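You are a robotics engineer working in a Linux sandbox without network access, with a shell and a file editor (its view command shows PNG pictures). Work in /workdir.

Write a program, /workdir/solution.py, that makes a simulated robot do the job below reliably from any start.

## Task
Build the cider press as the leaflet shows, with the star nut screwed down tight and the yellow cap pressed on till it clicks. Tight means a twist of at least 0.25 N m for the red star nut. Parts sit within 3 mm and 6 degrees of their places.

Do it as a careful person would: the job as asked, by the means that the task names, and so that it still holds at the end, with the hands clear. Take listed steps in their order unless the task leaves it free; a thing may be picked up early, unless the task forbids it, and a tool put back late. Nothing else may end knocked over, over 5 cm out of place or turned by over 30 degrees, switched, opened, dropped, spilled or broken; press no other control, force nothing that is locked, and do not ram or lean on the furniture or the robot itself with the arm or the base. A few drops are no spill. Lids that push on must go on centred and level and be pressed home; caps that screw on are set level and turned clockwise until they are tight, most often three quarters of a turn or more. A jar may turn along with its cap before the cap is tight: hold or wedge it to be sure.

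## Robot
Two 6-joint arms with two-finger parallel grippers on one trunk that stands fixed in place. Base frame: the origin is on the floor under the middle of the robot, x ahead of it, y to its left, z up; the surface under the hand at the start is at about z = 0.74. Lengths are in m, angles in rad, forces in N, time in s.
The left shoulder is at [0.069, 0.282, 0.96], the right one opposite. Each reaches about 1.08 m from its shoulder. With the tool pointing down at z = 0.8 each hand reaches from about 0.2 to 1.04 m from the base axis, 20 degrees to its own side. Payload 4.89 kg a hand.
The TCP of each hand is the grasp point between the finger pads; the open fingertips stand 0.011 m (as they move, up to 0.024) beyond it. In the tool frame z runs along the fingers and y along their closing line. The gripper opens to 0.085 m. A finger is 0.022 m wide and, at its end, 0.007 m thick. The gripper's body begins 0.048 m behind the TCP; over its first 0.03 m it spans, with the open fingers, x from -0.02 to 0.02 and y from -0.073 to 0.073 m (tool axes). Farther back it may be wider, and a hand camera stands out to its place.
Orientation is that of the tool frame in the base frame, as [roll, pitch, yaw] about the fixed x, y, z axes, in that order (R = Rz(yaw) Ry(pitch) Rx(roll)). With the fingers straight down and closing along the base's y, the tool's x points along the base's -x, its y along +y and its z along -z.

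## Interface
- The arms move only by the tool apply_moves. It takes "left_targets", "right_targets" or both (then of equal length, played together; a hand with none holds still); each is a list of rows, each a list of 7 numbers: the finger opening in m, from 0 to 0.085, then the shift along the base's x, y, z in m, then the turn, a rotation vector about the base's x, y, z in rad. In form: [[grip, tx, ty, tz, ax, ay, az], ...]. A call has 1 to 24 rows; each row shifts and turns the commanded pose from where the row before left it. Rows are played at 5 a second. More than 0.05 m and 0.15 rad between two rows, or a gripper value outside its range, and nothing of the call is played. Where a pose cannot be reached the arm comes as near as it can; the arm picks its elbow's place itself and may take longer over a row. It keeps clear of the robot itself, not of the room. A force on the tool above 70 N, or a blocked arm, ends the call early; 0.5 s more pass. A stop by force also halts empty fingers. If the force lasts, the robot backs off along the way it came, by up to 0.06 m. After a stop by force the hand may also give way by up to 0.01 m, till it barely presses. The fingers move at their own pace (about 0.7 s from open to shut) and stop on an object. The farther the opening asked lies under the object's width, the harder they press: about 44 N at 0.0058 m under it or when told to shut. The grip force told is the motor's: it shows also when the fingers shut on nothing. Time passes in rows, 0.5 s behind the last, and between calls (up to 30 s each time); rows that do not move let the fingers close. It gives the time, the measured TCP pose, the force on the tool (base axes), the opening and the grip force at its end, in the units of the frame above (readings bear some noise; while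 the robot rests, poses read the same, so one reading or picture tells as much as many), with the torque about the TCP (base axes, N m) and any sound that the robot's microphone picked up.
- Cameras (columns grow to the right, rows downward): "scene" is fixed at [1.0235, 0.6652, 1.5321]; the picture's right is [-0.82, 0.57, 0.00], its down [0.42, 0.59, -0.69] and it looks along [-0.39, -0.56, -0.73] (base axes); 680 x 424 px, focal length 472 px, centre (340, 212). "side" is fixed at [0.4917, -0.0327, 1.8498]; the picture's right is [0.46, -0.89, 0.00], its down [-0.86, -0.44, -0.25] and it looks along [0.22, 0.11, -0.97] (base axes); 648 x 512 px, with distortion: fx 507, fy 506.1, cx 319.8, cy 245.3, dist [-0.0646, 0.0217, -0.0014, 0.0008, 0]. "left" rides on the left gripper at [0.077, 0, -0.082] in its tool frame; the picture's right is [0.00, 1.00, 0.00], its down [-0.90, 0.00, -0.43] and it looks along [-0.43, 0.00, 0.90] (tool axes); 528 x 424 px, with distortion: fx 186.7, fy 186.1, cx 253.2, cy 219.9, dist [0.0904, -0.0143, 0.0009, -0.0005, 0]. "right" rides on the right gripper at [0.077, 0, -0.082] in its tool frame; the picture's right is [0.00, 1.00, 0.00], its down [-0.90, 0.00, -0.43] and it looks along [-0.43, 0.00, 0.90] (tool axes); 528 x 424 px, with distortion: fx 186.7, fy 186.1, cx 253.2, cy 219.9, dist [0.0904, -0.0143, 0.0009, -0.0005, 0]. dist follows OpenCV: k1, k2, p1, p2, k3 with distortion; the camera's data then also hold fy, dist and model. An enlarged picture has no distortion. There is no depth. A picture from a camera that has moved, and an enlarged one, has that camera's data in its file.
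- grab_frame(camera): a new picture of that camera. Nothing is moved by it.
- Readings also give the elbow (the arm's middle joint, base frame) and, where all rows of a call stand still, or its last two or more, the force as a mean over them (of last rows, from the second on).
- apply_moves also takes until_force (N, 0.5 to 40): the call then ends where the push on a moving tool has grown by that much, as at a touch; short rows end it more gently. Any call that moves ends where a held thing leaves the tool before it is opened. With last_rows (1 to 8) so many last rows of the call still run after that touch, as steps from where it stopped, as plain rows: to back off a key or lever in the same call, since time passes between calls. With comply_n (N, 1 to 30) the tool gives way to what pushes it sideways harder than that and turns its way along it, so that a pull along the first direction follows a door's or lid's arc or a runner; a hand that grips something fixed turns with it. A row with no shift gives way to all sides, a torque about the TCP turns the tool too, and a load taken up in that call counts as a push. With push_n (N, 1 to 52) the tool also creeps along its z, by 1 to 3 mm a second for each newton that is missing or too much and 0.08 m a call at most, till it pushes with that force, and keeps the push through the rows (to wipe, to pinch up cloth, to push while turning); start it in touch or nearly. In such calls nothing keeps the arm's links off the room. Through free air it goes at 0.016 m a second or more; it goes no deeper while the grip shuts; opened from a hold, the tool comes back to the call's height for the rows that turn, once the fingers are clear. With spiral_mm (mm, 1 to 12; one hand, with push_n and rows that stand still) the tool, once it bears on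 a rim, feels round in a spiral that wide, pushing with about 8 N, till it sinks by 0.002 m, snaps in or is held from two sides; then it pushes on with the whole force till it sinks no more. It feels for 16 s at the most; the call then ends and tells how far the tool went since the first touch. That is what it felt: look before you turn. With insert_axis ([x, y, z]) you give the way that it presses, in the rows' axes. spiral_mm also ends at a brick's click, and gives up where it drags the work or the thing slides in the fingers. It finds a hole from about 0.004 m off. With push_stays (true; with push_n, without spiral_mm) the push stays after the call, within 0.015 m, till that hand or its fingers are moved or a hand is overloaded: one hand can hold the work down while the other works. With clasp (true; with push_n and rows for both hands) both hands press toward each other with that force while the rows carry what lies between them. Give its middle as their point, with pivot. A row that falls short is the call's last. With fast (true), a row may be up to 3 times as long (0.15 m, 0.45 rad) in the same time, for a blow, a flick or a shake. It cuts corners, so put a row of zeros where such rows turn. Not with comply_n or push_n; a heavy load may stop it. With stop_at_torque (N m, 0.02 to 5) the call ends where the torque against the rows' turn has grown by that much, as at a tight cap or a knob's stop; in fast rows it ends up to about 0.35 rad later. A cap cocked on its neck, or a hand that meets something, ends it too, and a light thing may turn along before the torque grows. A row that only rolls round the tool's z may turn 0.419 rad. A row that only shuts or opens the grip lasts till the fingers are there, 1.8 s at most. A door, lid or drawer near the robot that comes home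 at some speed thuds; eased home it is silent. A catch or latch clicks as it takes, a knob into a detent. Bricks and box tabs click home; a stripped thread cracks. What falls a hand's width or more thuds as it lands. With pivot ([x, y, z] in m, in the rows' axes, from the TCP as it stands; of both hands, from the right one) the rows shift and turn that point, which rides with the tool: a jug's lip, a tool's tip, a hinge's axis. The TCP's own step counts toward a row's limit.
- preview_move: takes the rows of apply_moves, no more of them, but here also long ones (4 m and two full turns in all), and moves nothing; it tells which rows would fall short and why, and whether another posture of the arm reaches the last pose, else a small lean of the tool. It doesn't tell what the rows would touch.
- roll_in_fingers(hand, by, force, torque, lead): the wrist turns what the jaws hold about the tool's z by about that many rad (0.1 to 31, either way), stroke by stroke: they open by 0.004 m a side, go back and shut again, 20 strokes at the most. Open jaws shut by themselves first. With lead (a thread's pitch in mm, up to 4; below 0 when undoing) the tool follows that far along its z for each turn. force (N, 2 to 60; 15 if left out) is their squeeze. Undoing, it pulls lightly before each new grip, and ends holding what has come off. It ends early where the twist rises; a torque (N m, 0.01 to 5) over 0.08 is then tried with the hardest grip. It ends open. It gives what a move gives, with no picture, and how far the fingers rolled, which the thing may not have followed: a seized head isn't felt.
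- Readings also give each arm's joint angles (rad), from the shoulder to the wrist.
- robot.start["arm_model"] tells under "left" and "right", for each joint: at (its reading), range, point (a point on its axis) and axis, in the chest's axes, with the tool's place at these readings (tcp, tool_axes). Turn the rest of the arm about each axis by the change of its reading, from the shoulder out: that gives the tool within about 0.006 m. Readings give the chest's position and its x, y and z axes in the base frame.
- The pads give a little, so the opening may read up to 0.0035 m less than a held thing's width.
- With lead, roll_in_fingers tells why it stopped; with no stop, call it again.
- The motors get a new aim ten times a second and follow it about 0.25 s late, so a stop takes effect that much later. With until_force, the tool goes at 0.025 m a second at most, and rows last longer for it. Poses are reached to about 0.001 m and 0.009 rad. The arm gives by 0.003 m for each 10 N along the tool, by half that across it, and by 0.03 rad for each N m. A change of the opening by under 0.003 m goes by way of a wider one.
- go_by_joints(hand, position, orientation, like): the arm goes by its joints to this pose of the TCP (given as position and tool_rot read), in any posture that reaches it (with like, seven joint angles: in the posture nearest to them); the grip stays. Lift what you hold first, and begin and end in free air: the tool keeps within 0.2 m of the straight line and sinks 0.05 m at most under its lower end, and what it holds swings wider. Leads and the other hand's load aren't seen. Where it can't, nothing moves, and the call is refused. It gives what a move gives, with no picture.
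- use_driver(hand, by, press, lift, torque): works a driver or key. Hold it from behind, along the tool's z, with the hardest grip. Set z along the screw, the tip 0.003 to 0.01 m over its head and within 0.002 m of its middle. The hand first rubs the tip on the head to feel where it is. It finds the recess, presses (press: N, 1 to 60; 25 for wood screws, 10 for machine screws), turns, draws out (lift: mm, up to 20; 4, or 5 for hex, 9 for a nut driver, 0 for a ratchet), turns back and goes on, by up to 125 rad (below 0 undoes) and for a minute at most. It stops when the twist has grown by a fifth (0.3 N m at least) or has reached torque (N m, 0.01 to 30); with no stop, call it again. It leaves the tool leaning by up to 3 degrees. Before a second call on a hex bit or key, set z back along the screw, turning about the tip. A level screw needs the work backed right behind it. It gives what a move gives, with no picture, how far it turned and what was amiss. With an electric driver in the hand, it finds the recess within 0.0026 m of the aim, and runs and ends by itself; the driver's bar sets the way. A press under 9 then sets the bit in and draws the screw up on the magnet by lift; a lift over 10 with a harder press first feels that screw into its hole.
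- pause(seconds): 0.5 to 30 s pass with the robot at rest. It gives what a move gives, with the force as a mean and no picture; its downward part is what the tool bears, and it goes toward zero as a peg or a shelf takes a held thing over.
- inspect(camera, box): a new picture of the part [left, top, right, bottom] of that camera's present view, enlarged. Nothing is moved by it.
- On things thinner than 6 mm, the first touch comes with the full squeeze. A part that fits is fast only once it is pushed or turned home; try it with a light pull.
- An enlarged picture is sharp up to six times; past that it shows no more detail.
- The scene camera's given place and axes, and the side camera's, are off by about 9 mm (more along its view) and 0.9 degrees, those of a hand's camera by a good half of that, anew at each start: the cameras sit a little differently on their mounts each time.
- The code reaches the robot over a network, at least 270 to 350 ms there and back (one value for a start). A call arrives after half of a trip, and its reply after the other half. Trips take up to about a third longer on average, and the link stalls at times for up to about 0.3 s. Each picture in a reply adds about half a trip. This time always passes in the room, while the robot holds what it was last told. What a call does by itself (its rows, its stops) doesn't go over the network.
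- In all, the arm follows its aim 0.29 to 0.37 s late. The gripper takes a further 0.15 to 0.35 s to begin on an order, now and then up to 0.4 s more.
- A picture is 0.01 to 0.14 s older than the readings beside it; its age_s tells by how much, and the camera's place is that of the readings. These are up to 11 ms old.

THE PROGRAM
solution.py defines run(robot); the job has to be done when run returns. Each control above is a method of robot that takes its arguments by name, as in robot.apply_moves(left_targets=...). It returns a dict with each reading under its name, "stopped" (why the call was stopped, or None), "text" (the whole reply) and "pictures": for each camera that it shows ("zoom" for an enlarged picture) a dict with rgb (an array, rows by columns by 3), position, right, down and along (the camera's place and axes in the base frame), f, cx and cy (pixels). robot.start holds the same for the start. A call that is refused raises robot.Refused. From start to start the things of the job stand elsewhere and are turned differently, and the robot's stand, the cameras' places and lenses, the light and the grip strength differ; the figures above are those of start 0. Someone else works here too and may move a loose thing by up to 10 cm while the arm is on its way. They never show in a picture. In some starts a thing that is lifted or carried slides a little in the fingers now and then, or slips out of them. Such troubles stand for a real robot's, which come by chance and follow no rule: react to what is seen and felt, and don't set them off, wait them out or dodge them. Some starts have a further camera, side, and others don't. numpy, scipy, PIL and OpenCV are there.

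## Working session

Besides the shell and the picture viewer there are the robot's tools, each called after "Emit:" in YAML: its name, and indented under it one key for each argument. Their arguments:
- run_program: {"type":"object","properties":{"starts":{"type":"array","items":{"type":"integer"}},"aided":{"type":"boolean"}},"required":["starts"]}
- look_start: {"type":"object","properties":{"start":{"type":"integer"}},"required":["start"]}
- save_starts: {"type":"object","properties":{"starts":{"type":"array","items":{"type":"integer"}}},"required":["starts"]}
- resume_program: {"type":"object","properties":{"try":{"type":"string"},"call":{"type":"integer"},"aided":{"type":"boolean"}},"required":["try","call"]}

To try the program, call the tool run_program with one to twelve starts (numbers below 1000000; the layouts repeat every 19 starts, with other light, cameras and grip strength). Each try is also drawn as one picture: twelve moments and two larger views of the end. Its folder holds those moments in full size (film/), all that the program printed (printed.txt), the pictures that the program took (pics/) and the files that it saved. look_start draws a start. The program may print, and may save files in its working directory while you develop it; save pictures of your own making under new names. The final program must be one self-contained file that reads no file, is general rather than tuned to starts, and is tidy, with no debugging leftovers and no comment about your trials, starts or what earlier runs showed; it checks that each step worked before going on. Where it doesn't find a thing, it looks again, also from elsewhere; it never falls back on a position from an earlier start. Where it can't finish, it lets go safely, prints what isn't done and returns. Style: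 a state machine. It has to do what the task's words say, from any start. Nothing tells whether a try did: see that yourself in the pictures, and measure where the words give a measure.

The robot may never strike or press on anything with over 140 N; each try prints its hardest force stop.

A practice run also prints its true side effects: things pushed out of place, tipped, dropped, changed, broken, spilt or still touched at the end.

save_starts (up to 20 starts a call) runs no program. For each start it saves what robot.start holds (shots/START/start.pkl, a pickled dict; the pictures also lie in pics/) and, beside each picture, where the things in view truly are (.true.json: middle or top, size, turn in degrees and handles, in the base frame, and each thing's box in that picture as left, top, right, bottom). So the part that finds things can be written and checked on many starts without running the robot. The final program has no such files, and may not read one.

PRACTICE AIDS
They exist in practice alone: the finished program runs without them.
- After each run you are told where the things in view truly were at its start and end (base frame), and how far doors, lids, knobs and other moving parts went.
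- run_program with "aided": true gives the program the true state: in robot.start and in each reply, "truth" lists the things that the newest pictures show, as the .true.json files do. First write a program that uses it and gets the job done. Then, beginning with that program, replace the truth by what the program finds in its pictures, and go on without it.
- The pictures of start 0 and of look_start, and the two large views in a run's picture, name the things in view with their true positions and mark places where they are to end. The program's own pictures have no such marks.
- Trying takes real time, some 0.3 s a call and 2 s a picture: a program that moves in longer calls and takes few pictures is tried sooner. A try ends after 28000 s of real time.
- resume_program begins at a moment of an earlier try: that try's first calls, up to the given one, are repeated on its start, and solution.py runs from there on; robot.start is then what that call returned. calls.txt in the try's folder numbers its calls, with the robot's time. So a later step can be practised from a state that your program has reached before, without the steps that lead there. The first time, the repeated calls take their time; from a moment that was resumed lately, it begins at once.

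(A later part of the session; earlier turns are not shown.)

```bash
cd /workdir; cat src/d_arm.py src/e_steps.py
```

```text
# ---------------------------------------------------------------- arms

UPPER_ARM, FOREARM, WRIST_SIDE, WRIST_AHEAD, HAND = 0.425, 0.392, 0.134, 0.1, 0.242
ROW_SHIFT, ROW_TURN, MAX_ROWS, MAX_ROLL = 0.045, 0.135, 24, 2.8
FURNITURE = [(Body("table", [box(0.5, 1.0, -0.1, -0.002)], spacing=1), shift(0.7, 0, TABLE)),
             (Body("iron", [box(0.15, 0.56, 0.0, 0.3)], spacing=1), shift(0.03, 0, 0.75))]


class Trouble(Exception):
    """Something did not go as planned; the state machine decides what follows."""


class NoWay(Trouble):
    """A move was not begun, for want of reach or room."""


def eased(length):
    """Fractions of a way of so many rows, with a gentle start and end."""
    count = int(np.ceil(length + min(1.2, length)))
    ranks = np.arange(count) + 0.5
    speeds = np.minimum(1, np.minimum(ranks, count - ranks) / 1.25)
    return np.cumsum(speeds) / speeds.sum()


def rows_for(change):
    return max(norm(change[:3]) / ROW_SHIFT, norm(change[3:]) / ROW_TURN, 1e-6)


class Rig:
    """The robot and its newest readings."""

    def __init__(self, robot):
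        self.robot, self.now, self.heard = robot, dict(robot.start), []
        self.arms = [Arm(self, "left", 1), Arm(self, "right", -1)]

    def call(self, control, **arguments):
        try:
            reply = getattr(self.robot, control)(**arguments)
        except self.robot.Refused as refusal:
            raise Trouble(f"the robot refused: {refusal}") from refusal
        self.now.update(reply)
        self.heard += [line for line in reply["text"].splitlines() if "heard" in line]
        return reply

    def clicked(self):
        return any("snap" in line or "click" in line for line in self.heard)

    def play(self, moves, **options):
        """Plays each arm's rows together and tells why they ended early, if they did."""
        count = max(map(len, moves.values()))
        calls = -(-count // MAX_ROWS)
        for part in np.array_split(np.arange(count), calls):
            targets = {f"{arm.name}_targets": [[float(arm.grip), *map(float, rows[k] if k < len(rows) else np.zeros(6))]
                                               for k in part] for arm, rows in moves.items()}
            self.call("apply_moves", **targets, **options)
            for arm in moves:
                arm.check_load()
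            if self.now["stopped"]:
                return self.now["stopped"]
        return None


class Arm:
    """One arm with its gripper and camera.

    Its joints are swing, shoulder, elbow and the tool's pitch, side lean and roll.
    """

    def __init__(self, rig, name, side):
        self.rig, self.name, self.side = rig, name, side
        self.base = np.array([0.06, 0.42 * side, 0.96])
        self.rest = shift(0.40, 0.68 * side, 1.16) @ spin(z=0.5 * side) @ DOWN
        self.optics = rig.now["pictures"][name]
        self.lens = Lens()
        self.grip = OPEN
        self.load, self.hold, self.held_width = None, None, None

    def reading(self, name):
        return np.array(self.rig.now[f"{self.name}_{name}"], float)

    @property
    def pose(self):
        return pose_of(self.reading("position"), Rotation.from_euler("xyz", self.reading("tool_rot")).as_rotvec())

    @property
    def width(self):
        return float(np.clip(self.reading("width"), 0, OPEN))

    @property
    def roll(self):
        return self.solve(self.pose, slack=0.5)[5]

    def heading(self, point):
        """The direction in which the arm reaches for a point."""
        reach = point[:2] - self.base[:2]
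        return np.arctan2(reach[1], reach[0]) + self.side * np.arcsin(min(1, WRIST_SIDE / norm(reach)))

    def solve(self, pose, slack=0.0):
        """The joints for a tool pose, or None if it is out of reach."""
        wrist = pose[:3, 3] - HAND * pose[:3, 2]
        swing = self.heading(wrist)
        back = spin(z=-swing)[:3, :3]
        axes, (ahead, _, up) = back @ (pose @ DOWN)[:3, :3], back @ (wrist - self.base)
        pitch, lean, roll = np.arctan2(axes[0, 2], axes[2, 2]), -np.arcsin(axes[1, 2]), np.arctan2(*axes[1, :2])
        ahead, up = ahead - WRIST_AHEAD * np.cos(pitch), up + WRIST_AHEAD * np.sin(pitch)
        cosine = (ahead ** 2 + up ** 2 - UPPER_ARM ** 2 - FOREARM ** 2) / (2 * UPPER_ARM * FOREARM)
        elbow = np.arccos(np.clip(cosine, -1, 1))
        if not (0.25 - slack < elbow < 2.6 + slack and abs(roll) < MAX_ROLL + slack and abs(lean) < 1 + slack):
            return None
        shoulder = np.arctan2(ahead, up) - np.arctan2(FOREARM * np.sin(elbow), UPPER_ARM + FOREARM * np.cos(elbow))
        return np.array([swing, shoulder, elbow, pitch, lean, roll])

    def frames(self, joints):
        """The tool's pose and points along the forearm and the wrist."""
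        swing, shoulder, elbow, pitch, lean, roll = joints
        bend = UPPER_ARM * np.array([np.sin(shoulder), 0, np.cos(shoulder)])
        end = bend + FOREARM * np.array([np.sin(shoulder + elbow), 0, np.cos(shoulder + elbow)])
        across = end - (0, self.side * WRIST_SIDE, 0)
        wrist = across + WRIST_AHEAD * np.array([np.cos(pitch), 0, -np.sin(pitch)])
        base = pose_of(self.base, (0, 0, swing))
        tool = base @ pose_of(wrist, (0, pitch, 0)) @ spin(x=lean) @ spin(z=roll) @ DOWN @ shift(z=HAND)
        chain = [(bend + end) / 2, end, across, wrist]
        return tool, carry(base, np.vstack([np.linspace(a, b, 5) for a, b in zip(chain, chain[1:])]))

    def room(self, joints, scene, width, limit=0.02, loaded=False):
        """How far the arm, and its load if asked, stays from the things of a scene."""
        tool, bones = self.frames(joints)
        scene = [*scene, *FURNITURE]
        for thing, place in scene[:-1]:
            limit = min(limit, thing.distance(carry(inv(place), bones), 0.1) - 0.065)
        limit = clearance(gripper(width), tool, scene, limit)
        return clearance(self.load, tool @ self.hold, scene, limit) if loaded and self.load else limit

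    def reachable(self, pose):
        """The pose, drawn toward the arm's base as far as its reach requires."""
        inward = np.r_[unit(self.base[:2] - pose[:2, 3]), 0]
        for distance in np.arange(0, 0.4, 0.015):
            nearer = pose_of(inward * distance) @ pose
            if self.solve(nearer) is not None:
                return nearer
        return None

    def routes(self, start, goal):
        """Ways between two postures, from the straight one to ever higher and wider ones."""
        yield [start, goal]
        ends = [self.frames(joints)[0] for joints in (start, goal)]
        top = max(end[2, 3] for end in ends)
        for swerve in (0.0, 0.1, -0.1, 0.2, -0.2):
            for height in np.arange(top, max(top + 0.05, 1.26), 0.03):
                raised = [self.reachable(shift(z=height - end[2, 3]) @ end) for end in ends]
                if all(pose is not None for pose in raised):
                    first, last = (self.solve(pose) for pose in raised)
                    detour = [(first + last) / 2 + (swerve * self.side, 0, 0, 0, 0, 0)] if swerve else []
                    yield [start, first, *detour, last, goal]

    def route(self, start, goal, scene):
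        """The postures of a way that keeps clear of the scene."""
        width = self.width if self.load else max(self.width, self.grip)
        ends = [(self.frames(joints)[0][:3, 3], self.room(joints, scene, width, loaded=True))
                for joints in (start, goal)]
        best, least = None, -np.inf
        for corners in self.routes(start, goal):
            margin = 0.0
            samples = np.vstack([np.linspace(a, b, int(2.5 * self.length(a, b)) + 2)[1:]
                                 for a, b in zip(corners, corners[1:])])[:-1]
            for joints in samples[np.argsort(np.arange(len(samples)) % 5, kind="stable")]:
                place = self.frames(joints)[0][:3, 3]
                wanted = min(0.018, *(room - 0.004 + 0.3 * norm((place - end)[:2]) for end, room in ends))
                margin = min(margin, self.room(joints, scene, width, loaded=True) - wanted)
                if margin <= least:
                    break
            if margin > least:
                best, least = corners, margin
            if least >= 0:
                break
        if least < -0.012:
            raise NoWay(f"the {self.name} arm finds no clear way")
        return best

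    def length(self, start, goal):
        """How many rows a straight way between two postures takes."""
        poses = [self.frames(joints)[0] for joints in np.linspace(start, goal, 9)]
        return 8 * max(rows_for(gap(a, b)) for a, b in zip(poses, poses[1:]))

    def rows_to(self, pose, scene):
        start, goal = self.solve(self.pose, slack=0.5), self.solve(pose, slack=0.1)
        if start is None or goal is None:
            raise NoWay(f"a place is out of the {self.name} arm's reach")
        corners = self.route(start, goal, scene)
        poses = [self.pose] + [self.frames(a + (b - a) * part)[0] for a, b in zip(corners, corners[1:])
                               if norm(b - a) > 1e-4 for part in eased(self.length(a, b))]
        return [gap(a, b) for a, b in zip(poses, poses[1:])]

    def play(self, rows, **options):
        stop = self.rig.play({self: rows}, **options)
        if stop and not options:
            raise Trouble(f"the {self.name} arm was stopped: {stop}")
        return stop

    def travel(self, pose, scene):
        """Goes to a pose by a clear way and comes to rest there."""
        self.play(self.rows_to(pose, scene) + [np.zeros(6)] * 2)
        if norm(gap(self.pose, pose)[:3]) > 0.012:
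            raise Trouble(f"the {self.name} arm fell short of its aim")

    def glide(self, *poses, pace=1.0, rest=1):
        """Goes straight from pose to pose."""
        rows = []
        for start, end in zip((self.pose, *poses), poses):
            change = gap(start, end)
            rows += [change * part for part in np.diff(eased(rows_for(change) / pace), prepend=0)]
        self.play(rows + [np.zeros(6)] * rest)

    def turn(self, angle, **options):
        """Turns about the vertical, anticlockwise as seen from above."""
        count = int(abs(angle) / ROW_TURN) + 1
        return self.play([(0, 0, 0, 0, 0, angle / count)] * count, **options)

    def feel_down(self, steps, force, aside=(0, 0)):
        """Sinks by these steps, the first of them slanted; true if a touch of that force ended it."""
        rows = np.outer(steps, (0, 0, -1, 0, 0, 0))
        rows[0, :2] = aside
        return bool(self.play(rows, until_force=force))

    def set_grip(self, width):
        self.grip = width
        self.play([np.zeros(6)])

    def close_on(self, width):
        self.set_grip(0.0)
        if abs(self.width - width + 0.0005) > 0.0025:
            raise Trouble("the fingers did not close on it")

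    def take(self, body):
        self.load, self.held_width = body, self.width

    def let_go(self, width):
        self.load = None
        self.set_grip(width)

    def check_load(self):
        if self.load and (self.width < self.held_width - 0.006 or "left the tool" in (self.rig.now["stopped"] or "")):
            self.load = None
            raise Trouble(f"the {self.name} hand lost what it held")

    def picture(self, points):
        """An enlarged picture that shows these points."""
        local = carry(inv(self.pose @ self.lens.mount), points)
        rays = np.clip(local[:, :2] / np.maximum(local[:, 2:], 0.02), -1.2, 1.2)
        optics, size = self.optics, np.array(self.optics["rgb"].shape[1::-1])
        pixels = rays * (1 + optics["dist"][0] * dot(rays, rays))[:, None] * optics["f"] + (optics["cx"], optics["cy"])
        half = size / 2 * np.clip(((np.ptp(pixels, axis=0) + 8) / size).max(), 1 / 6, 0.8)
        middle = np.clip((pixels.min(0) + pixels.max(0)) / 2, half, size - half)
        reply = self.rig.call("inspect", camera=self.name, box=[int(value) for value in (*middle - half, *middle + half)])
        return View(reply["pictures"]["zoom"], self.lens, self.pose, self.width)

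    def look_at(self, point, radius, height, scene, turn=0.0, lean=0.0):
        """Goes above a point and takes a picture of its surroundings."""
        for extra in (0.0, 0.04, 0.08, 0.13):
            pose = self.reachable(pose_of(point, (0, 0, self.heading(point) + turn)) @ spin(y=-lean)
                                  @ shift(z=height + extra) @ DOWN)
            if pose is not None and self.room(self.solve(pose), scene, OPEN) >= 0.02:
                self.travel(pose, scene)
                return self.picture(point + np.c_[polygon(radius, 12), np.zeros(12)])
        raise NoWay(f"the {self.name} camera finds no place to look from")


# ---------------------------------------------------------------- steps and grasps

Grasp = namedtuple("Grasp", "tool width opening early cost")
Move = namedtuple("Move", "arm grasp taken seated")

# A part, its seat and how it gets there. turns are the ways in which it may sit, entries the
# heights above the seat at which it may first touch something, and gate is the shift from the
# seat to where it is brought first, clear of everything.
Step = namedtuple("Step", "name body seat turns entries gate grasps")

# Where a fallen part can be pinched: a point, the heading across the closing line, and the width.
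PINCHES = {
    STRAINER: [((0, 0, 0.026), 0, 0.012), ((0, 0, 0.011), 0, 0.028)],
    FOOT: [((0.061, 0, 0.008), 90, 0.022)],
    STAVE: [((0, 0, height), heading, width) for height in (0.088, 0.065) for heading, width in ((0, 0.029), (90, 0.011))],
    HOOP: [((0.087, 0, 0.008), 0, 0.018)] + [(at[:3, 3] + (0, 0, 0.011), 90 + yaw_of(at) / DEG, 0.017)
                                             for at in around(8, 0.065)[1:4]],
    PLATE: [((0, 0, 0.072), 0, 0.034)],
    BLOCK: [((along, 0, 0.011), 0, 0.036) for along in (0, 0.035)],
    THRUST: [((0, 0, 0.005), 0, 0.034)],
    NUT: [((0, 0, 0.015), 0, 0.076), ((0.03, 0, 0.016), 0, 0.01)],
    CAP: [((0, 0, 0.009), 0, 0.0196)]}


def grasps(at, width, depth, tilts, headings=(0,), slack=0.014, early=0.0, cost=0.0):
    """Ways to pinch a part from above, with the pads' hold centred below a point of its top.

    A positive tilt points the fingers along the heading, with the camera low behind them.
    early is how far above its seat the part has to be let go.
    """
    pad = np.array(list(itertools.product(np.linspace(-0.011, 0.011, 12), [0], np.linspace(-0.037, 0, 20))))
    found = []
    for heading, tilt in itertools.product(headings, tilts):
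        hand = spin(y=-tilt * DEG) @ DOWN
        points = carry(hand, pad + (0, 0, fingertip(width)))
        rise = -depth - points[:, 2].min()
        along = -points[points[:, 2] + rise < 0, 0].mean()
        found.append(Grasp(pose_of(at, (0, 0, heading * DEG)) @ shift(along, 0, rise) @ hand,
                           width, min(OPEN, width + slack), early, cost + abs(tilt) / 60))
    return found


def grasps_as_it_lies(body, pose):
    """Ways to pinch a part from above, in whatever pose it is."""
    frames = [(turn @ pose_of(at, (0, 0, heading * DEG)), width)
              for at, heading, width in PINCHES[body] for turn in body.alike[::len(body.turns)]]
    if body is BLOCK:
        frames += [(shift(along, 0, 0.011) @ spin(x=np.pi / 2), 0.022) for along in (0, 0.035, -0.035)]
    found = []
    for frame, width in frames:
        up = (pose @ frame)[2, :3]
        upright = frame @ spin(y=np.arctan2(up[0], up[2]))
        for depth, slack, cost in ((0.015, 0.014, 0.0), (0.009, 0.014, 0.3), (0.009, 0.007, 0.6)):
            found += [grasp._replace(tool=upright @ grasp.tool) for grasp in
                      grasps((0, 0, 0.005), width, depth, range(-56, 57, 8), (0, 180), slack, cost=cost)]
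    return [grasp for grasp in found if (pose @ grasp.tool)[2, 2] < -0.5
            and clearance(gripper(grasp.opening), grasp.tool, [(body, np.eye(4))], 0.002) > 0.001]


def leaflet_steps():
    slanted = (0, 15, -15, 30, -30)
    stave_grasps = [grasp for along in (0.0, 0.004, -0.004) for grasp in grasps(
        (0, along, 0.1), 0.011, 0.02, (30, 36, 42, -30, -36, -42), [90], slack=0.010, cost=50 * abs(along))]

    def step(name, body, seat, entries, ways, gate=None):
        return Step(name, body, seat, body.turns, entries, shift(z=entries[0] + 0.012) if gate is None else gate, ways)

    def threaded(name, body, height, ways, *entries):
        return step(name, body, shift(z=height), [SPINDLE_TOP - height, SHOULDER + 0.002 - height, *entries], ways)

    return [
        step("strainer", STRAINER, SPOUT @ shift(z=0.0345), [0.0205, 0.01],
             grasps((0, 0, 0.0335), 0.012, 0.012, slanted)),
        step("foot ring", FOOT, shift(z=FLOOR), [0.006],
             grasps((0.061, 0, 0.016), 0.022, 0.0125, (-36, -42, 36, 42), (90, -90), slack=0.01, early=0.0035),
             shift(z=0.183)),
        *(step("stave", STAVE, slot @ shift(z=FLOOR), [0.016], stave_grasps, shift(0.02, 0, 0.112)) for slot in SLOTS),
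        step("top hoop", HOOP, shift(z=0.132), [0.013],
             grasps((0.089, 0, 0.016), 0.018, 0.013, slanted)
             + grasps((0.089, 0, 0.016), 0.018, 0.013, slanted, [180], cost=1.0), shift(z=0.096)),
        threaded("pressing plate", PLATE, 0.061,
                 grasps((0, 0, 0.089), 0.034, 0.024, (24, 30, 36, -24, -30, -36), slack=0.01, early=0.002), 0.087),
        threaded("pressure block", BLOCK, 0.150, grasps((0, 0, 0.022), 0.036, 0.015, slanted)),
        threaded("thrust ring", THRUST, 0.172, grasps((0, 0, 0.010), 0.034, 0.008, slanted)),
        threaded("star nut", NUT, 0.182, grasps((0, 0, 0.0215), 0.076, 0.014, [0], early=0.01)),
        threaded("yellow cap", CAP, 0.206, grasps((0, 0, 0.018), 0.0196, 0.014, slanted, early=0.001))]


def detour(body, spot, rest, ways):
    """The step that puts a part down on the table, turned from upright by rest."""
    rest = shift(z=-carry(rest, body.hull)[:, 2].min()) @ pose_of(-carry(rest, body.middle) * (1, 1, 0)) @ rest
    return Step("detour", body, shift(*spot, TABLE), [turn @ rest for turn in around(ROUND)], [0.0], shift(z=0.025), ways)


def misplacement(body, pose, seat):
    """How far a part is from a seat: sideways, in height and in angle."""
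    relative = min((inv(seat) @ pose @ turn for turn in body.alike), key=lambda pose: norm(turn_of(pose)))
    angle = lean_of(relative) if body.round or body is NUT else norm(turn_of(relative))
    return np.array([norm(relative[:2, 3]), np.abs(carry(relative, body.hull) - body.hull)[:, 2].max(), angle])


def awkwardness(joints):
    elbow, pitch, lean, roll = joints[2:]
    return (0.15 * abs(roll) + 2 * max(0, abs(roll) - 2.4) + 3 * max(0, 0.6 - elbow)
            + 3 * max(0, elbow - 2.3) + 0.3 * abs(lean) + 0.5 * max(0, pitch))


def easiest(arm, grasp, poses, rise, scene):
    """The cost and the number of the pose at which the arm can best hold a part."""
    options = []
    for number, tool in enumerate(pose @ grasp.tool for pose in poses):
        postures = [arm.solve(shift(z=height) @ tool) for height in (0, rise) if tool[2, 2] < -0.45]
        if postures and all(joints is not None for joints in postures):
            options.append((max(map(awkwardness, postures)), number, postures[0]))
    best = (np.inf, None)
    for cost, number, joints in sorted(options, key=lambda option: option[0]):
        if cost < best[0]:
            room = min(arm.room(joints, scene, width, 0.005) for width in (grasp.width, grasp.opening))
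            if room > 0.0003:
                best = min(best, (cost + 250 * (0.005 - room), number))
    return best


def plan_move(arms, step, starts, seat, scene, failed=()):
    """Chooses the arm and the grasp, one of the part's like poses and the turn at which it is seated.

    No starts are given for a part that is already held.
    """
    best, least = None, np.inf
    seats = [seat @ turn for turn in step.turns]
    for arm, grasp in sorted(itertools.product(arms, step.grasps), key=lambda pair: pair[1].cost):
        cost = grasp.cost + 2 * max(0, -arm.side * (starts or seats)[0][1, 3]) + sum(
            arm is move.arm and np.allclose(grasp.tool, move.grasp.tool) for move in failed)
        if cost >= least:
            continue
        picking, taken = easiest(arm, grasp, starts, 0.05, scene) if starts else (0, None)
        if cost + picking >= least:
            continue
        placing, seated = easiest(arm, grasp, [shift(z=grasp.early) @ pose for pose in seats],
                                  step.gate[2, 3] - grasp.early, scene)
        if cost + picking + placing < least:
            best, least = Move(arm, grasp, taken, step.turns[seated]), cost + picking + placing
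    return best
```

```bash
cd /workdir; cat src/f_job.py
```

```text
# ---------------------------------------------------------------- the job

RECOGNISED = 0.5
SEATED = np.array([0.0022, 0.0022, 4.5 * DEG])
TIGHT = 0.45
MAX_TRIES = 8
NUDGES = np.array([(0, 0), (0, 0), (1, 0), (-1, 0), (0, 1), (0, -1)]) * 0.0015
STILL = np.zeros(6)


class Moved(Trouble):
    """The press or the rack is not where it was."""

    def __init__(self, name, things):
        super().__init__(f"the {name} is not where it was")
        self.things = things


class Job:
    """The state machine. Each state is a method that returns the next state.

    step is the leaflet's present step. goal is what the hand is doing for it: that step
    itself, or a detour that puts the part down on the table to be taken anew.
    """

    def __init__(self, robot):
        self.rig = Rig(robot)
        self.steps = leaflet_steps()
        self.pan, self.rack, self.leaflet = Thing(PAN), Thing(RACK), Thing(LEAFLET)
        self.parts = {step.body: Thing(step.body) for step in self.steps if step.body is not STAVE}
        self.staves = [Thing(STAVE) for _ in RACK_SLOTS]
        self.racked, self.built, self.spots, self.survey_views = [], [], [], []
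        self.step = self.goal = self.part = self.move = self.moved = None
        self.unfastened, self.failed, self.tries = {NUT, CAP}, [], 0

    def run(self):
        state = self.survey
        while state:
            try:
                state = state()
            except Trouble as trouble:
                print(f"{self.step.name if self.step else 'survey'}: {trouble}")
                self.tries += 1
                if isinstance(trouble, Moved):
                    self.moved = trouble.things
                state = self.recover if self.tries < MAX_TRIES else self.give_up

    # What is where

    def scene(self, *without):
        things = [self.pan, self.rack, self.leaflet, *self.staves, *self.parts.values()]
        return [thing for thing in things if thing.pose is not None and thing not in without]

    def seat(self, step=None):
        """Where the present part is to go."""
        step = step or self.goal
        if step is not self.step:
            return step.seat
        if step.body is STAVE:
            return self.parts[FOOT].pose @ shift(z=-FLOOR) @ step.seat
        return self.pan.pose @ step.seat

    def aim(self, offset):
        """The tool's pose that holds the part at this offset from its seat."""
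        return self.seat() @ offset @ self.move.seated @ inv(self.move.arm.hold)

    def height(self):
        """How far the held part is above its seat."""
        return self.move.arm.pose[2, 3] - self.aim(np.eye(4))[2, 3]

    def is_seated(self):
        return (misplacement(self.part.body, self.part.pose, self.seat(self.step)) < SEATED).all()

    def is_on_spindle(self):
        """Whether the nut or the cap is only left to be fastened."""
        return self.part.body in (NUT, CAP) and (
            misplacement(self.part.body, self.part.pose, self.seat(self.step)) < (0.004, 0.02, 0.2)).all()

    def track(self, views, things, freedom, span, extra=(), least=0.35):
        """Fits things as one to the views and moves them there if they are recognised.

        Staves in the press only follow, for they lean in their slots.
        """
        origin = things[0].pose
        firm = things[:1] + [thing for thing in things[1:] if thing.body is not STAVE or thing in self.racked]
        found = fit(views, Group(origin, firm), origin, freedom, span, [*self.scene(*firm), *extra])
        if found.score < least or found.seen < 20:
            return False
        for thing in things:
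            thing.pose = found.pose @ inv(origin) @ thing.pose
        return True

    def track_press(self, views, extra=()):
        press, freedom = [self.pan, *self.built], np.array([0.001, 0.001, 0.0006, 0.002, 0.002, 0.01])
        if not any(self.track(views, press, freedom * wider, 0.004 * wider, extra, 0.3) for wider in (1, 3)):
            raise Moved("press", press)

    # Looking

    def park(self, *arms):
        moves = {arm: arm.rows_to(arm.rest, self.scene()) for arm in arms if norm(gap(arm.pose, arm.rest)[:3]) > 0.05}
        if moves:
            self.rig.play(moves)

    def use(self, arm):
        self.park(*(other for other in self.rig.arms if other is not arm))
        return arm

    def sweep(self, turn=0.0):
        """Pictures of the whole table, taken by both hands from above."""
        views = []
        for x, y, z, lean in ((0.52, 0.17, 1.14, 0.12), (0.71, 0.19, 1.16, -0.2),
                              (0.73, 0.47, 1.16, -0.2), (0.52, 0.47, 1.14, 0.12)):
            self.rig.play({arm: arm.rows_to(shift(x, y * arm.side, z) @ spin(y=lean) @ spin(z=turn * arm.side) @ DOWN,
                                            self.scene()) + [STILL] for arm in self.rig.arms})
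            views += [arm.picture(carry(arm.pose @ CAMERA, np.array([(-0.6, -0.8, 1), (0.6, 0.14, 1)])))
                      for arm in self.rig.arms]
        return views

    def look_round(self, point, radius):
        """Pictures of a place from all sides."""
        arm = self.use(self.rig.arms[int(point[1] < 0)])
        arm.grip, views = OPEN, []
        for turn in (-2.2, -0.75, 0.75, 2.2):
            with suppress(NoWay):
                views.append(arm.look_at(point, radius, 0.2, self.scene(), turn, 0.25))
        if len(views) < 2:
            views.append(arm.look_at(point, radius, 0.25, self.scene(), 0.0, 0.45))
        return views

    def examine(self, part, point, hints):
        """Looks for a part close to a point; true if it is there."""
        reach = part.body.radius + 0.035
        views = self.look_round(point, reach)
        if norm(point[:2] - self.pan.pose[:2, 3]) < 0.1:
            with suppress(Moved):
                self.track_press(views)
        volume = Volume(views, part.body.tint, self.scene(part), point - reach, point + reach, reach / 24)
        near = [pose for pose in hints if norm(carry(pose, part.body.middle) - point) < reach]
        for found in volume.locate(part.body, near)[:1]:
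            if found.score > RECOGNISED - 0.08:
                part.pose = found.pose
                return True
        return False

    def search(self, part, hints=()):
        """Looks for a part where it was, then all over the table; true if it is found."""
        if part.pose is not None and self.examine(part, part.middle, [part.pose, *hints]):
            return True
        part.pose, scene = None, self.scene(part)
        self.park(*self.rig.arms)
        views = self.sweep(0.6 * (self.tries % 3))
        standing = Plan(views, 0.015).detect(part.body, scene).pose
        volume = Volume(views, part.body.tint, scene, (0.25, -0.7, 0), (1.1, 0.7, TABLE + 0.24), 0.006)
        poses = [found.pose for found in volume.locate(part.body, [] if standing is None else [standing])]
        places = []
        for pose in poses:
            point = carry(pose, part.body.middle)
            if len(places) < 3 and all(norm(point - place) > 0.04 for place in places):
                places.append(point)
        places += [carry(pose, part.body.middle) for pose in hints[:1]]
        return any(self.examine(part, point, [*poses[:5], *hints]) for point in places)

    def relocate(self, things):
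        """Finds the press or the rack again, with all that is in it."""
        first = things[0]
        if self.track(self.look_round(first.middle, 0.16), things, lying(0.005, 0.05, 0.001), 0.012):
            return
        self.park(*self.rig.arms)
        plan = Plan(self.sweep(), 0.05 if first is self.pan else 0.015)
        found = plan.detect(first.body, self.scene(*things))
        if found.score < 0.3:
            raise Trouble("the press or the rack is not in sight")
        change = min((found.pose @ turn @ inv(first.pose) for turn in first.body.turns), key=lambda pose: abs(yaw_of(pose)))
        for thing in things:
            thing.pose = change @ thing.pose

    def review(self, doubtful=False):
        """Looks how the part sits in the fingers and, if it goes there, where the press stands."""
        arm, body = self.move.arm, self.part.body
        held = Thing(body, arm.pose @ arm.hold)
        basket = carry(self.pan.pose, np.c_[polygon(0.095, 12), np.full(12, 0.055)])
        view = arm.picture(np.r_[held.outline(0.008), basket] if self.goal is self.step else held.outline(0.015))
        held.pose = view.tool @ arm.hold
        pads = view.tool @ shift(z=fingertip(arm.width) - 0.008)
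        firm, slid = (fit([view], body, held.pose, freedom, span, self.scene(), pads) for freedom, span in (
            ((0.0006, 0.0004, 0.0004, 0.006, 0.008, 0.006), 0.002), ((0.004, 0.0004, 0.004, 0.008, 0.08, 0.008), 0.012)))
        margin = 0.0 if doubtful else 0.08 if firm.seen > 68 else 0.25
        found = slid if slid.score > firm.score + margin and slid.seen > 0.8 * firm.seen else firm
        if found.score > 0.42:
            held.pose, arm.hold = found.pose, inv(view.tool) @ found.pose
        if self.goal is self.step:
            self.track_press([view], [held])
            if body is STAVE:
                self.track([view], [self.parts[FOOT]], lying(0.0005, 0.01), 0.001, [held])

    # Planning and moving

    def plan_detour(self, arms, starts, ways, rests):
        """Plans to put the part down on a free spot of the table."""
        body, scene = self.part.body, self.scene(self.part)
        start = (starts[0] if starts else arms[0].pose)[:2, 3]
        spots = sorted(self.spots, key=lambda spot: norm(spot - start) + norm(spot - (0.55, 0)))
        free = [spot for spot in spots if all(
            clearance(body, shift(*spot, TABLE) @ turn, scene, 0.06) >= 0.06 for turn in around(3))]
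        for rest, spot in itertools.product(rests, free[:12:4] or spots):
            self.goal = detour(body, spot, rest, ways)
            move = plan_move(arms, self.goal, starts, self.seat(), scene, self.failed)
            if move:
                return move
        raise Trouble("no way to put it down is in reach")

    def plan_pick(self):
        """Plans to take the part straight to its seat or, if that can't be, to stand it up first."""
        part, arms, self.goal = self.part, self.rig.arms, self.step
        starts = [part.pose @ turn for turn in part.body.alike]
        move = plan_move(arms, self.step, starts, self.seat(), self.scene(part), self.failed)
        if not move:
            starts, side = [part.pose], spin(y=np.pi / 2) @ spin(z=np.pi / 4 * (part.body is NUT))
            flips = part.body.alike[::len(part.body.turns)]
            move = self.plan_detour(arms, starts, grasps_as_it_lies(part.body, part.pose),
                                    [*flips, *(side @ turn for turn in around(2))])
        part.pose = starts[move.taken]
        return move

    def lift(self, arm):
        """Draws the hand and its load straight up till they are clear."""
        scene, rise = self.scene(), 0.03
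        while rise < 0.2 and arm.load and clearance(arm.load, shift(z=rise) @ arm.pose @ arm.hold, scene) < 0.006:
            rise += 0.01
        arm.glide(shift(z=rise) @ arm.pose, pace=0.3, rest=0)

    def lower(self, aside):
        """Lowers the part along its way, slowly where it may touch; true if it got to the end or nearly."""
        goal, arm, early = self.goal, self.move.arm, self.move.grasp.early
        for attempt in range(4):
            height, steps = self.height(), [0.0005]
            while height > early - 0.008:
                nearest = min(height - entry for entry in (*goal.entries, early, -1) if height > entry - 0.004)
                steps.append(0.0015 if nearest < 0.0045 else min(0.04, nearest - 0.003))
                height -= steps[-1]
            arm.feel_down(steps, 6, aside)
            if self.height() < early + (min(0.008, min(goal.entries) / 2) if attempt else 0) + 0.002:
                return True
            if self.height() > goal.entries[0] - 0.002:
                return False
            aside = arm.reading("contact_force")[:2] / 6000
        return False

    def regrip_nut(self):
        """Lets go of the nut, turns the hand back and takes it by other wings."""
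        arm, nut = self.move.arm, self.part
        nut.pose = arm.pose @ arm.hold
        arm.let_go(OPEN)
        back = np.floor((2.75 - arm.roll) / (np.pi / 2)) * np.pi / 2
        arm.hold = inv(self.move.grasp.tool)
        arm.glide(levelled(nut.pose, nut.pose[2, 3] + 0.022) @ inv(arm.hold), rest=0)
        arm.play([(0, 0, 0, 0, 0, back / 14)] * 14 + [STILL])
        nut.pose = levelled(nut.pose @ spin(z=back), nut.pose[2, 3])
        if not self.track([arm.picture(nut.outline(0.01))], [nut], lying(0.001, 0.03, 0.002), 0.004):
            raise Trouble("it is not where it was")
        arm.glide(nut.pose @ inv(arm.hold), pace=0.5)
        arm.close_on(self.move.grasp.width)

    # States

    def survey(self):
        if self.tries == 0:
            self.rig.play({arm: [np.r_[0, 0, 0.04, 0, 0, 0]] * 2 for arm in self.rig.arms})
        else:
            self.park(*self.rig.arms)
        self.survey_views = self.sweep(0.6 * (self.tries % 3))
        found = Plan(self.survey_views, 0.05).detect(PAN, [])
        if found.score < 0.35:
            raise Trouble("the pan is not in sight")
        self.pan.pose = found.pose
        return self.calibrate

    def calibrate(self):
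        for arm in self.rig.arms:
            middle = self.pan.pose[:3, 3] + (0, 0, FLOOR)
            views = [self.use(arm).look_at(middle, 0.14, height, [self.pan], turn, lean)
                     for turn, height, lean in ((0.0, 0.285, 0.0), (1.7, 0.225, 0.0), (0.0, 0.215, 0.35), (-1.7, 0.225, 0.0))]
            self.pan.pose, score = calibrate(views, self.pan.pose)
            if score < 0.4:
                arm.lens.mount = CAMERA
                raise Trouble(f"the {arm.name} camera's views of the pan disagree")
        return self.take_stock

    def take_stock(self):
        score, pose = Plan(self.survey_views, 0.0).leaflet()
        self.leaflet.pose = pose if score > RECOGNISED else None
        plan = Plan(self.survey_views, 0.015)
        parts = [self.parts[body] for body in (FOOT, HOOP, PLATE, BLOCK, NUT, THRUST, CAP, STRAINER)]
        for thing in (self.rack, *self.staves, *parts):
            thing.pose = None
        found = plan.detect(RACK, self.scene())
        if found.score < 0.4:
            raise Trouble("the rack is not in sight")
        self.rack.pose, self.racked = found.pose, list(self.staves)
        for stave, slot in zip(self.staves, RACK_SLOTS):
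            stave.pose = found.pose @ slot
        for part in parts:
            found = plan.detect(part.body, self.scene())
            part.pose = found.pose if found.score > RECOGNISED else None
        places = [thing.pose[:2, 3] for thing in (self.pan, self.rack, *parts) if thing.pose is not None]
        self.spots = [(a + b) / 2 for a, b in itertools.combinations_with_replacement(places, 2)]
        for part in parts:
            if part.pose is None:
                self.search(part)
        left = self.rig.arms[0].base[:2]
        self.steps[2:12] = sorted(self.steps[2:12], key=lambda step: -norm((self.pan.pose @ step.seat)[:2, 3] - left))
        return self.next_step

    def next_step(self):
        self.step = self.goal = self.steps[0] if self.steps else None
        self.tries, self.failed = 0, []
        if not self.step:
            return self.finish
        if self.step.body is STAVE:
            self.part = min(self.racked, key=lambda stave: norm(stave.pose[:2, 3] - self.rig.arms[0].base[:2]))
        else:
            self.part = self.parts[self.step.body]
        return self.pick if self.part.pose is not None else self.find

    def find(self):
        if self.moved:
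            self.relocate(self.moved)
            self.moved = None
            if self.part in self.racked:
                return self.pick
        seat = self.seat(self.step)
        if not self.search(self.part, [shift(z=height) @ seat for height in (0, *self.step.entries)]):
            raise Trouble("it is not in sight")
        if self.part in self.racked:
            self.racked.remove(self.part)
        return self.accept if self.is_seated() and self.part.body not in self.unfastened else self.pick

    def pick(self):
        part, fasten = self.part, self.is_on_spindle()
        if fasten:
            part.pose = levelled(self.seat(self.step) @ spin(z=yaw_of(inv(self.pan.pose) @ part.pose)), part.pose[2, 3])
        self.move = move = self.plan_pick()
        arm = self.use(move.arm)
        arm.grip = move.grasp.opening
        arm.travel(shift(z=0.045) @ part.pose @ move.grasp.tool, self.scene())
        view = arm.picture(part.outline(0.03 if part in self.racked else 0.012))
        if part in self.racked:
            if not self.track([view], [self.rack, *self.racked], lying(0.003, 0.04, 0.0007), 0.006, least=0.27):
                raise Moved("rack", [self.rack, *self.racked])
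            seen = self.track([view], [part], (0.0005, 0.0005, 0, 0.01, 0.01, 0.005), 0.002, least=0.25)
        else:
            standing = lean_of(part.pose) < 0.01
            seen = self.track([view], [part], lying(0.003, 0.04 * (not part.body.round), 0.0007) if standing
                              else (0.002, 0.002, 0.001, 0.01, 0.01, 0.02), 0.006)
        if not seen:
            raise Trouble("it is not where it was")
        target = part.pose @ move.grasp.tool
        arm.glide(shift(z=0.027) @ target, rest=0)
        if arm.feel_down([0.027], 8) and arm.pose[2, 3] > target[2, 3] + 0.003:
            raise Trouble("the fingers met something on their way down")
        arm.close_on(move.grasp.width)
        error = twist_of(inv(arm.pose) @ target) * (1, 0, 1, 0, 1, 0)
        arm.hold = pose_of(error[:3], error[3:]) @ inv(move.grasp.tool)
        if fasten and self.goal is self.step:
            return self.screw if part.body is NUT else self.press
        arm.take(part.body)
        part.pose = None
        if part in self.racked:
            self.racked.remove(part)
        self.lift(arm)
        return self.place if self.goal is self.step else self.put_down

    def place(self):
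        step, arm = self.step, self.move.arm
        above = shift(z=step.entries[0] + 0.012)
        arm.travel(self.aim(step.gate), self.scene())
        if not np.allclose(step.gate, above):
            self.review()
            arm.glide(self.aim(above), pace=0.6)
        for attempt, nudge in enumerate(NUDGES):
            self.review(doubtful=attempt > 0)
            aim = self.aim(shift(*nudge, step.entries[0] + 0.003))
            arm.glide(aim)
            if step.body is CAP:
                if self.start_cap():
                    return self.press
            elif self.lower(gap(arm.pose, aim)[:2] * 0.8):
                return self.screw if step.body is NUT else self.release
            arm.glide(self.aim(shift(z=step.entries[0] + 0.006)), pace=0.5)
        raise Trouble("it does not go onto its seat")

    def put_down(self):
        arm = self.move.arm
        arm.travel(self.aim(self.goal.gate), self.scene())
        self.review(doubtful=True)
        arm.glide(self.aim(shift(z=0.008)))
        arm.feel_down([0.002] * 12, 4)
        self.part.pose = arm.pose @ arm.hold
        arm.let_go(self.move.grasp.opening)
        self.part.pose = tidied(self.part.body, self.part.pose)
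        arm.glide(shift(z=0.05) @ arm.pose, pace=0.5)
        return self.pick if lean_of(self.part.pose) == 0 else self.find

    def screw(self):
        arm = self.move.arm
        arm.load, self.part.pose = None, arm.pose @ arm.hold
        for _ in range(14):
            if not arm.turn(-2.6 - arm.roll, push_n=5, stop_at_torque=0.2):
                self.regrip_nut()
            elif self.height() < 0.003:
                return self.tighten
            else:
                arm.turn(min(1.6, 2.75 - arm.roll))
        raise Trouble("it does not run down its thread")

    def tighten(self):
        arm = self.move.arm
        for _ in range(20):
            if abs(arm.reading("wrist_torque")[2]) > TIGHT:
                self.unfastened.discard(NUT)
                return self.release
            if arm.roll < -2.85:
                break
            arm.play([(0, 0, 0, 0, 0, -0.005)] * 3 + [STILL] * 3, push_n=10)
        raise Trouble("it does not get tight")

    def start_cap(self):
        """Feels the cap onto the tip of the spindle; true if it sank onto it."""
        arm = self.move.arm
        self.rig.heard.clear()
        arm.feel_down([0.0015] * 12, 5)
        arm.play([STILL] * 5, push_n=20, spiral_mm=3, insert_axis=[0, 0, -1])
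        return self.rig.clicked() or (self.height() < 0.005 and norm(gap(arm.pose, self.aim(np.eye(4)))[:2]) < 0.004)

    def press(self):
        arm = self.move.arm
        arm.load, self.part.pose = None, arm.pose @ arm.hold
        for force in (25, 32, 40):
            arm.play([STILL] * 5, push_n=force)
            if self.rig.clicked():
                break
        self.unfastened.discard(CAP)
        return self.release

    def release(self):
        arm, seat = self.move.arm, self.seat()
        arm.let_go(self.move.grasp.opening)
        self.part.pose = seat @ spin(z=yaw_of(inv(seat) @ arm.pose @ arm.hold)) if self.part.body is NUT else seat
        arm.glide(shift(z=0.05) @ arm.pose, pace=0.5)
        return self.check

    def check(self):
        arm, part, seat = self.move.arm, self.part, self.seat()
        view = arm.picture(np.r_[part.outline(0.015), carry(self.pan.pose, np.c_[polygon(0.095, 12), np.full(12, 0.055)])])
        self.track_press([view])
        tilt = 0.03 if part.body is STAVE else 0.015
        seen = self.track([view], [part], (0.001, 0.001, 0.002, tilt, tilt, 0 if part.body.round else 0.03), 0.004, least=0.4)
        if not (seen and self.is_seated()):
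            raise Trouble("it does not seem to sit right")
        return self.accept

    def accept(self):
        self.built.append(self.part)
        self.steps.pop(0)
        return self.next_step

    def recover(self):
        if not self.step:
            return self.survey
        if self.move:
            arm = self.move.arm
            self.failed.append(self.move)
            if arm.grip == 0 and not arm.load:
                arm.let_go(min(OPEN, arm.width + 0.012))
            if arm.pose[2, 3] < 1.05 or arm.load:
                self.lift(arm)
            if arm.load:
                held = self.move.grasp._replace(tool=inv(arm.hold), early=0.0)
                self.move = self.plan_detour([arm], [], [held], [np.eye(4), spin(y=np.pi / 2), spin(y=-np.pi / 2)])
                return self.put_down
        return self.find

    def give_up(self):
        for arm in self.rig.arms:
            with suppress(Trouble):
                if arm.load:
                    arm.feel_down([0.02] * 24, 5)
            with suppress(Trouble):
                if arm.grip == 0:
                    arm.let_go(min(OPEN, arm.width + 0.012))
                    self.lift(arm)
        print("Not done:", ", ".join(step.name for step in self.steps))
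        return self.finish

    def finish(self):
        with suppress(Trouble):
            self.park(*self.rig.arms)


def run(robot):
    Job(robot).run()
```

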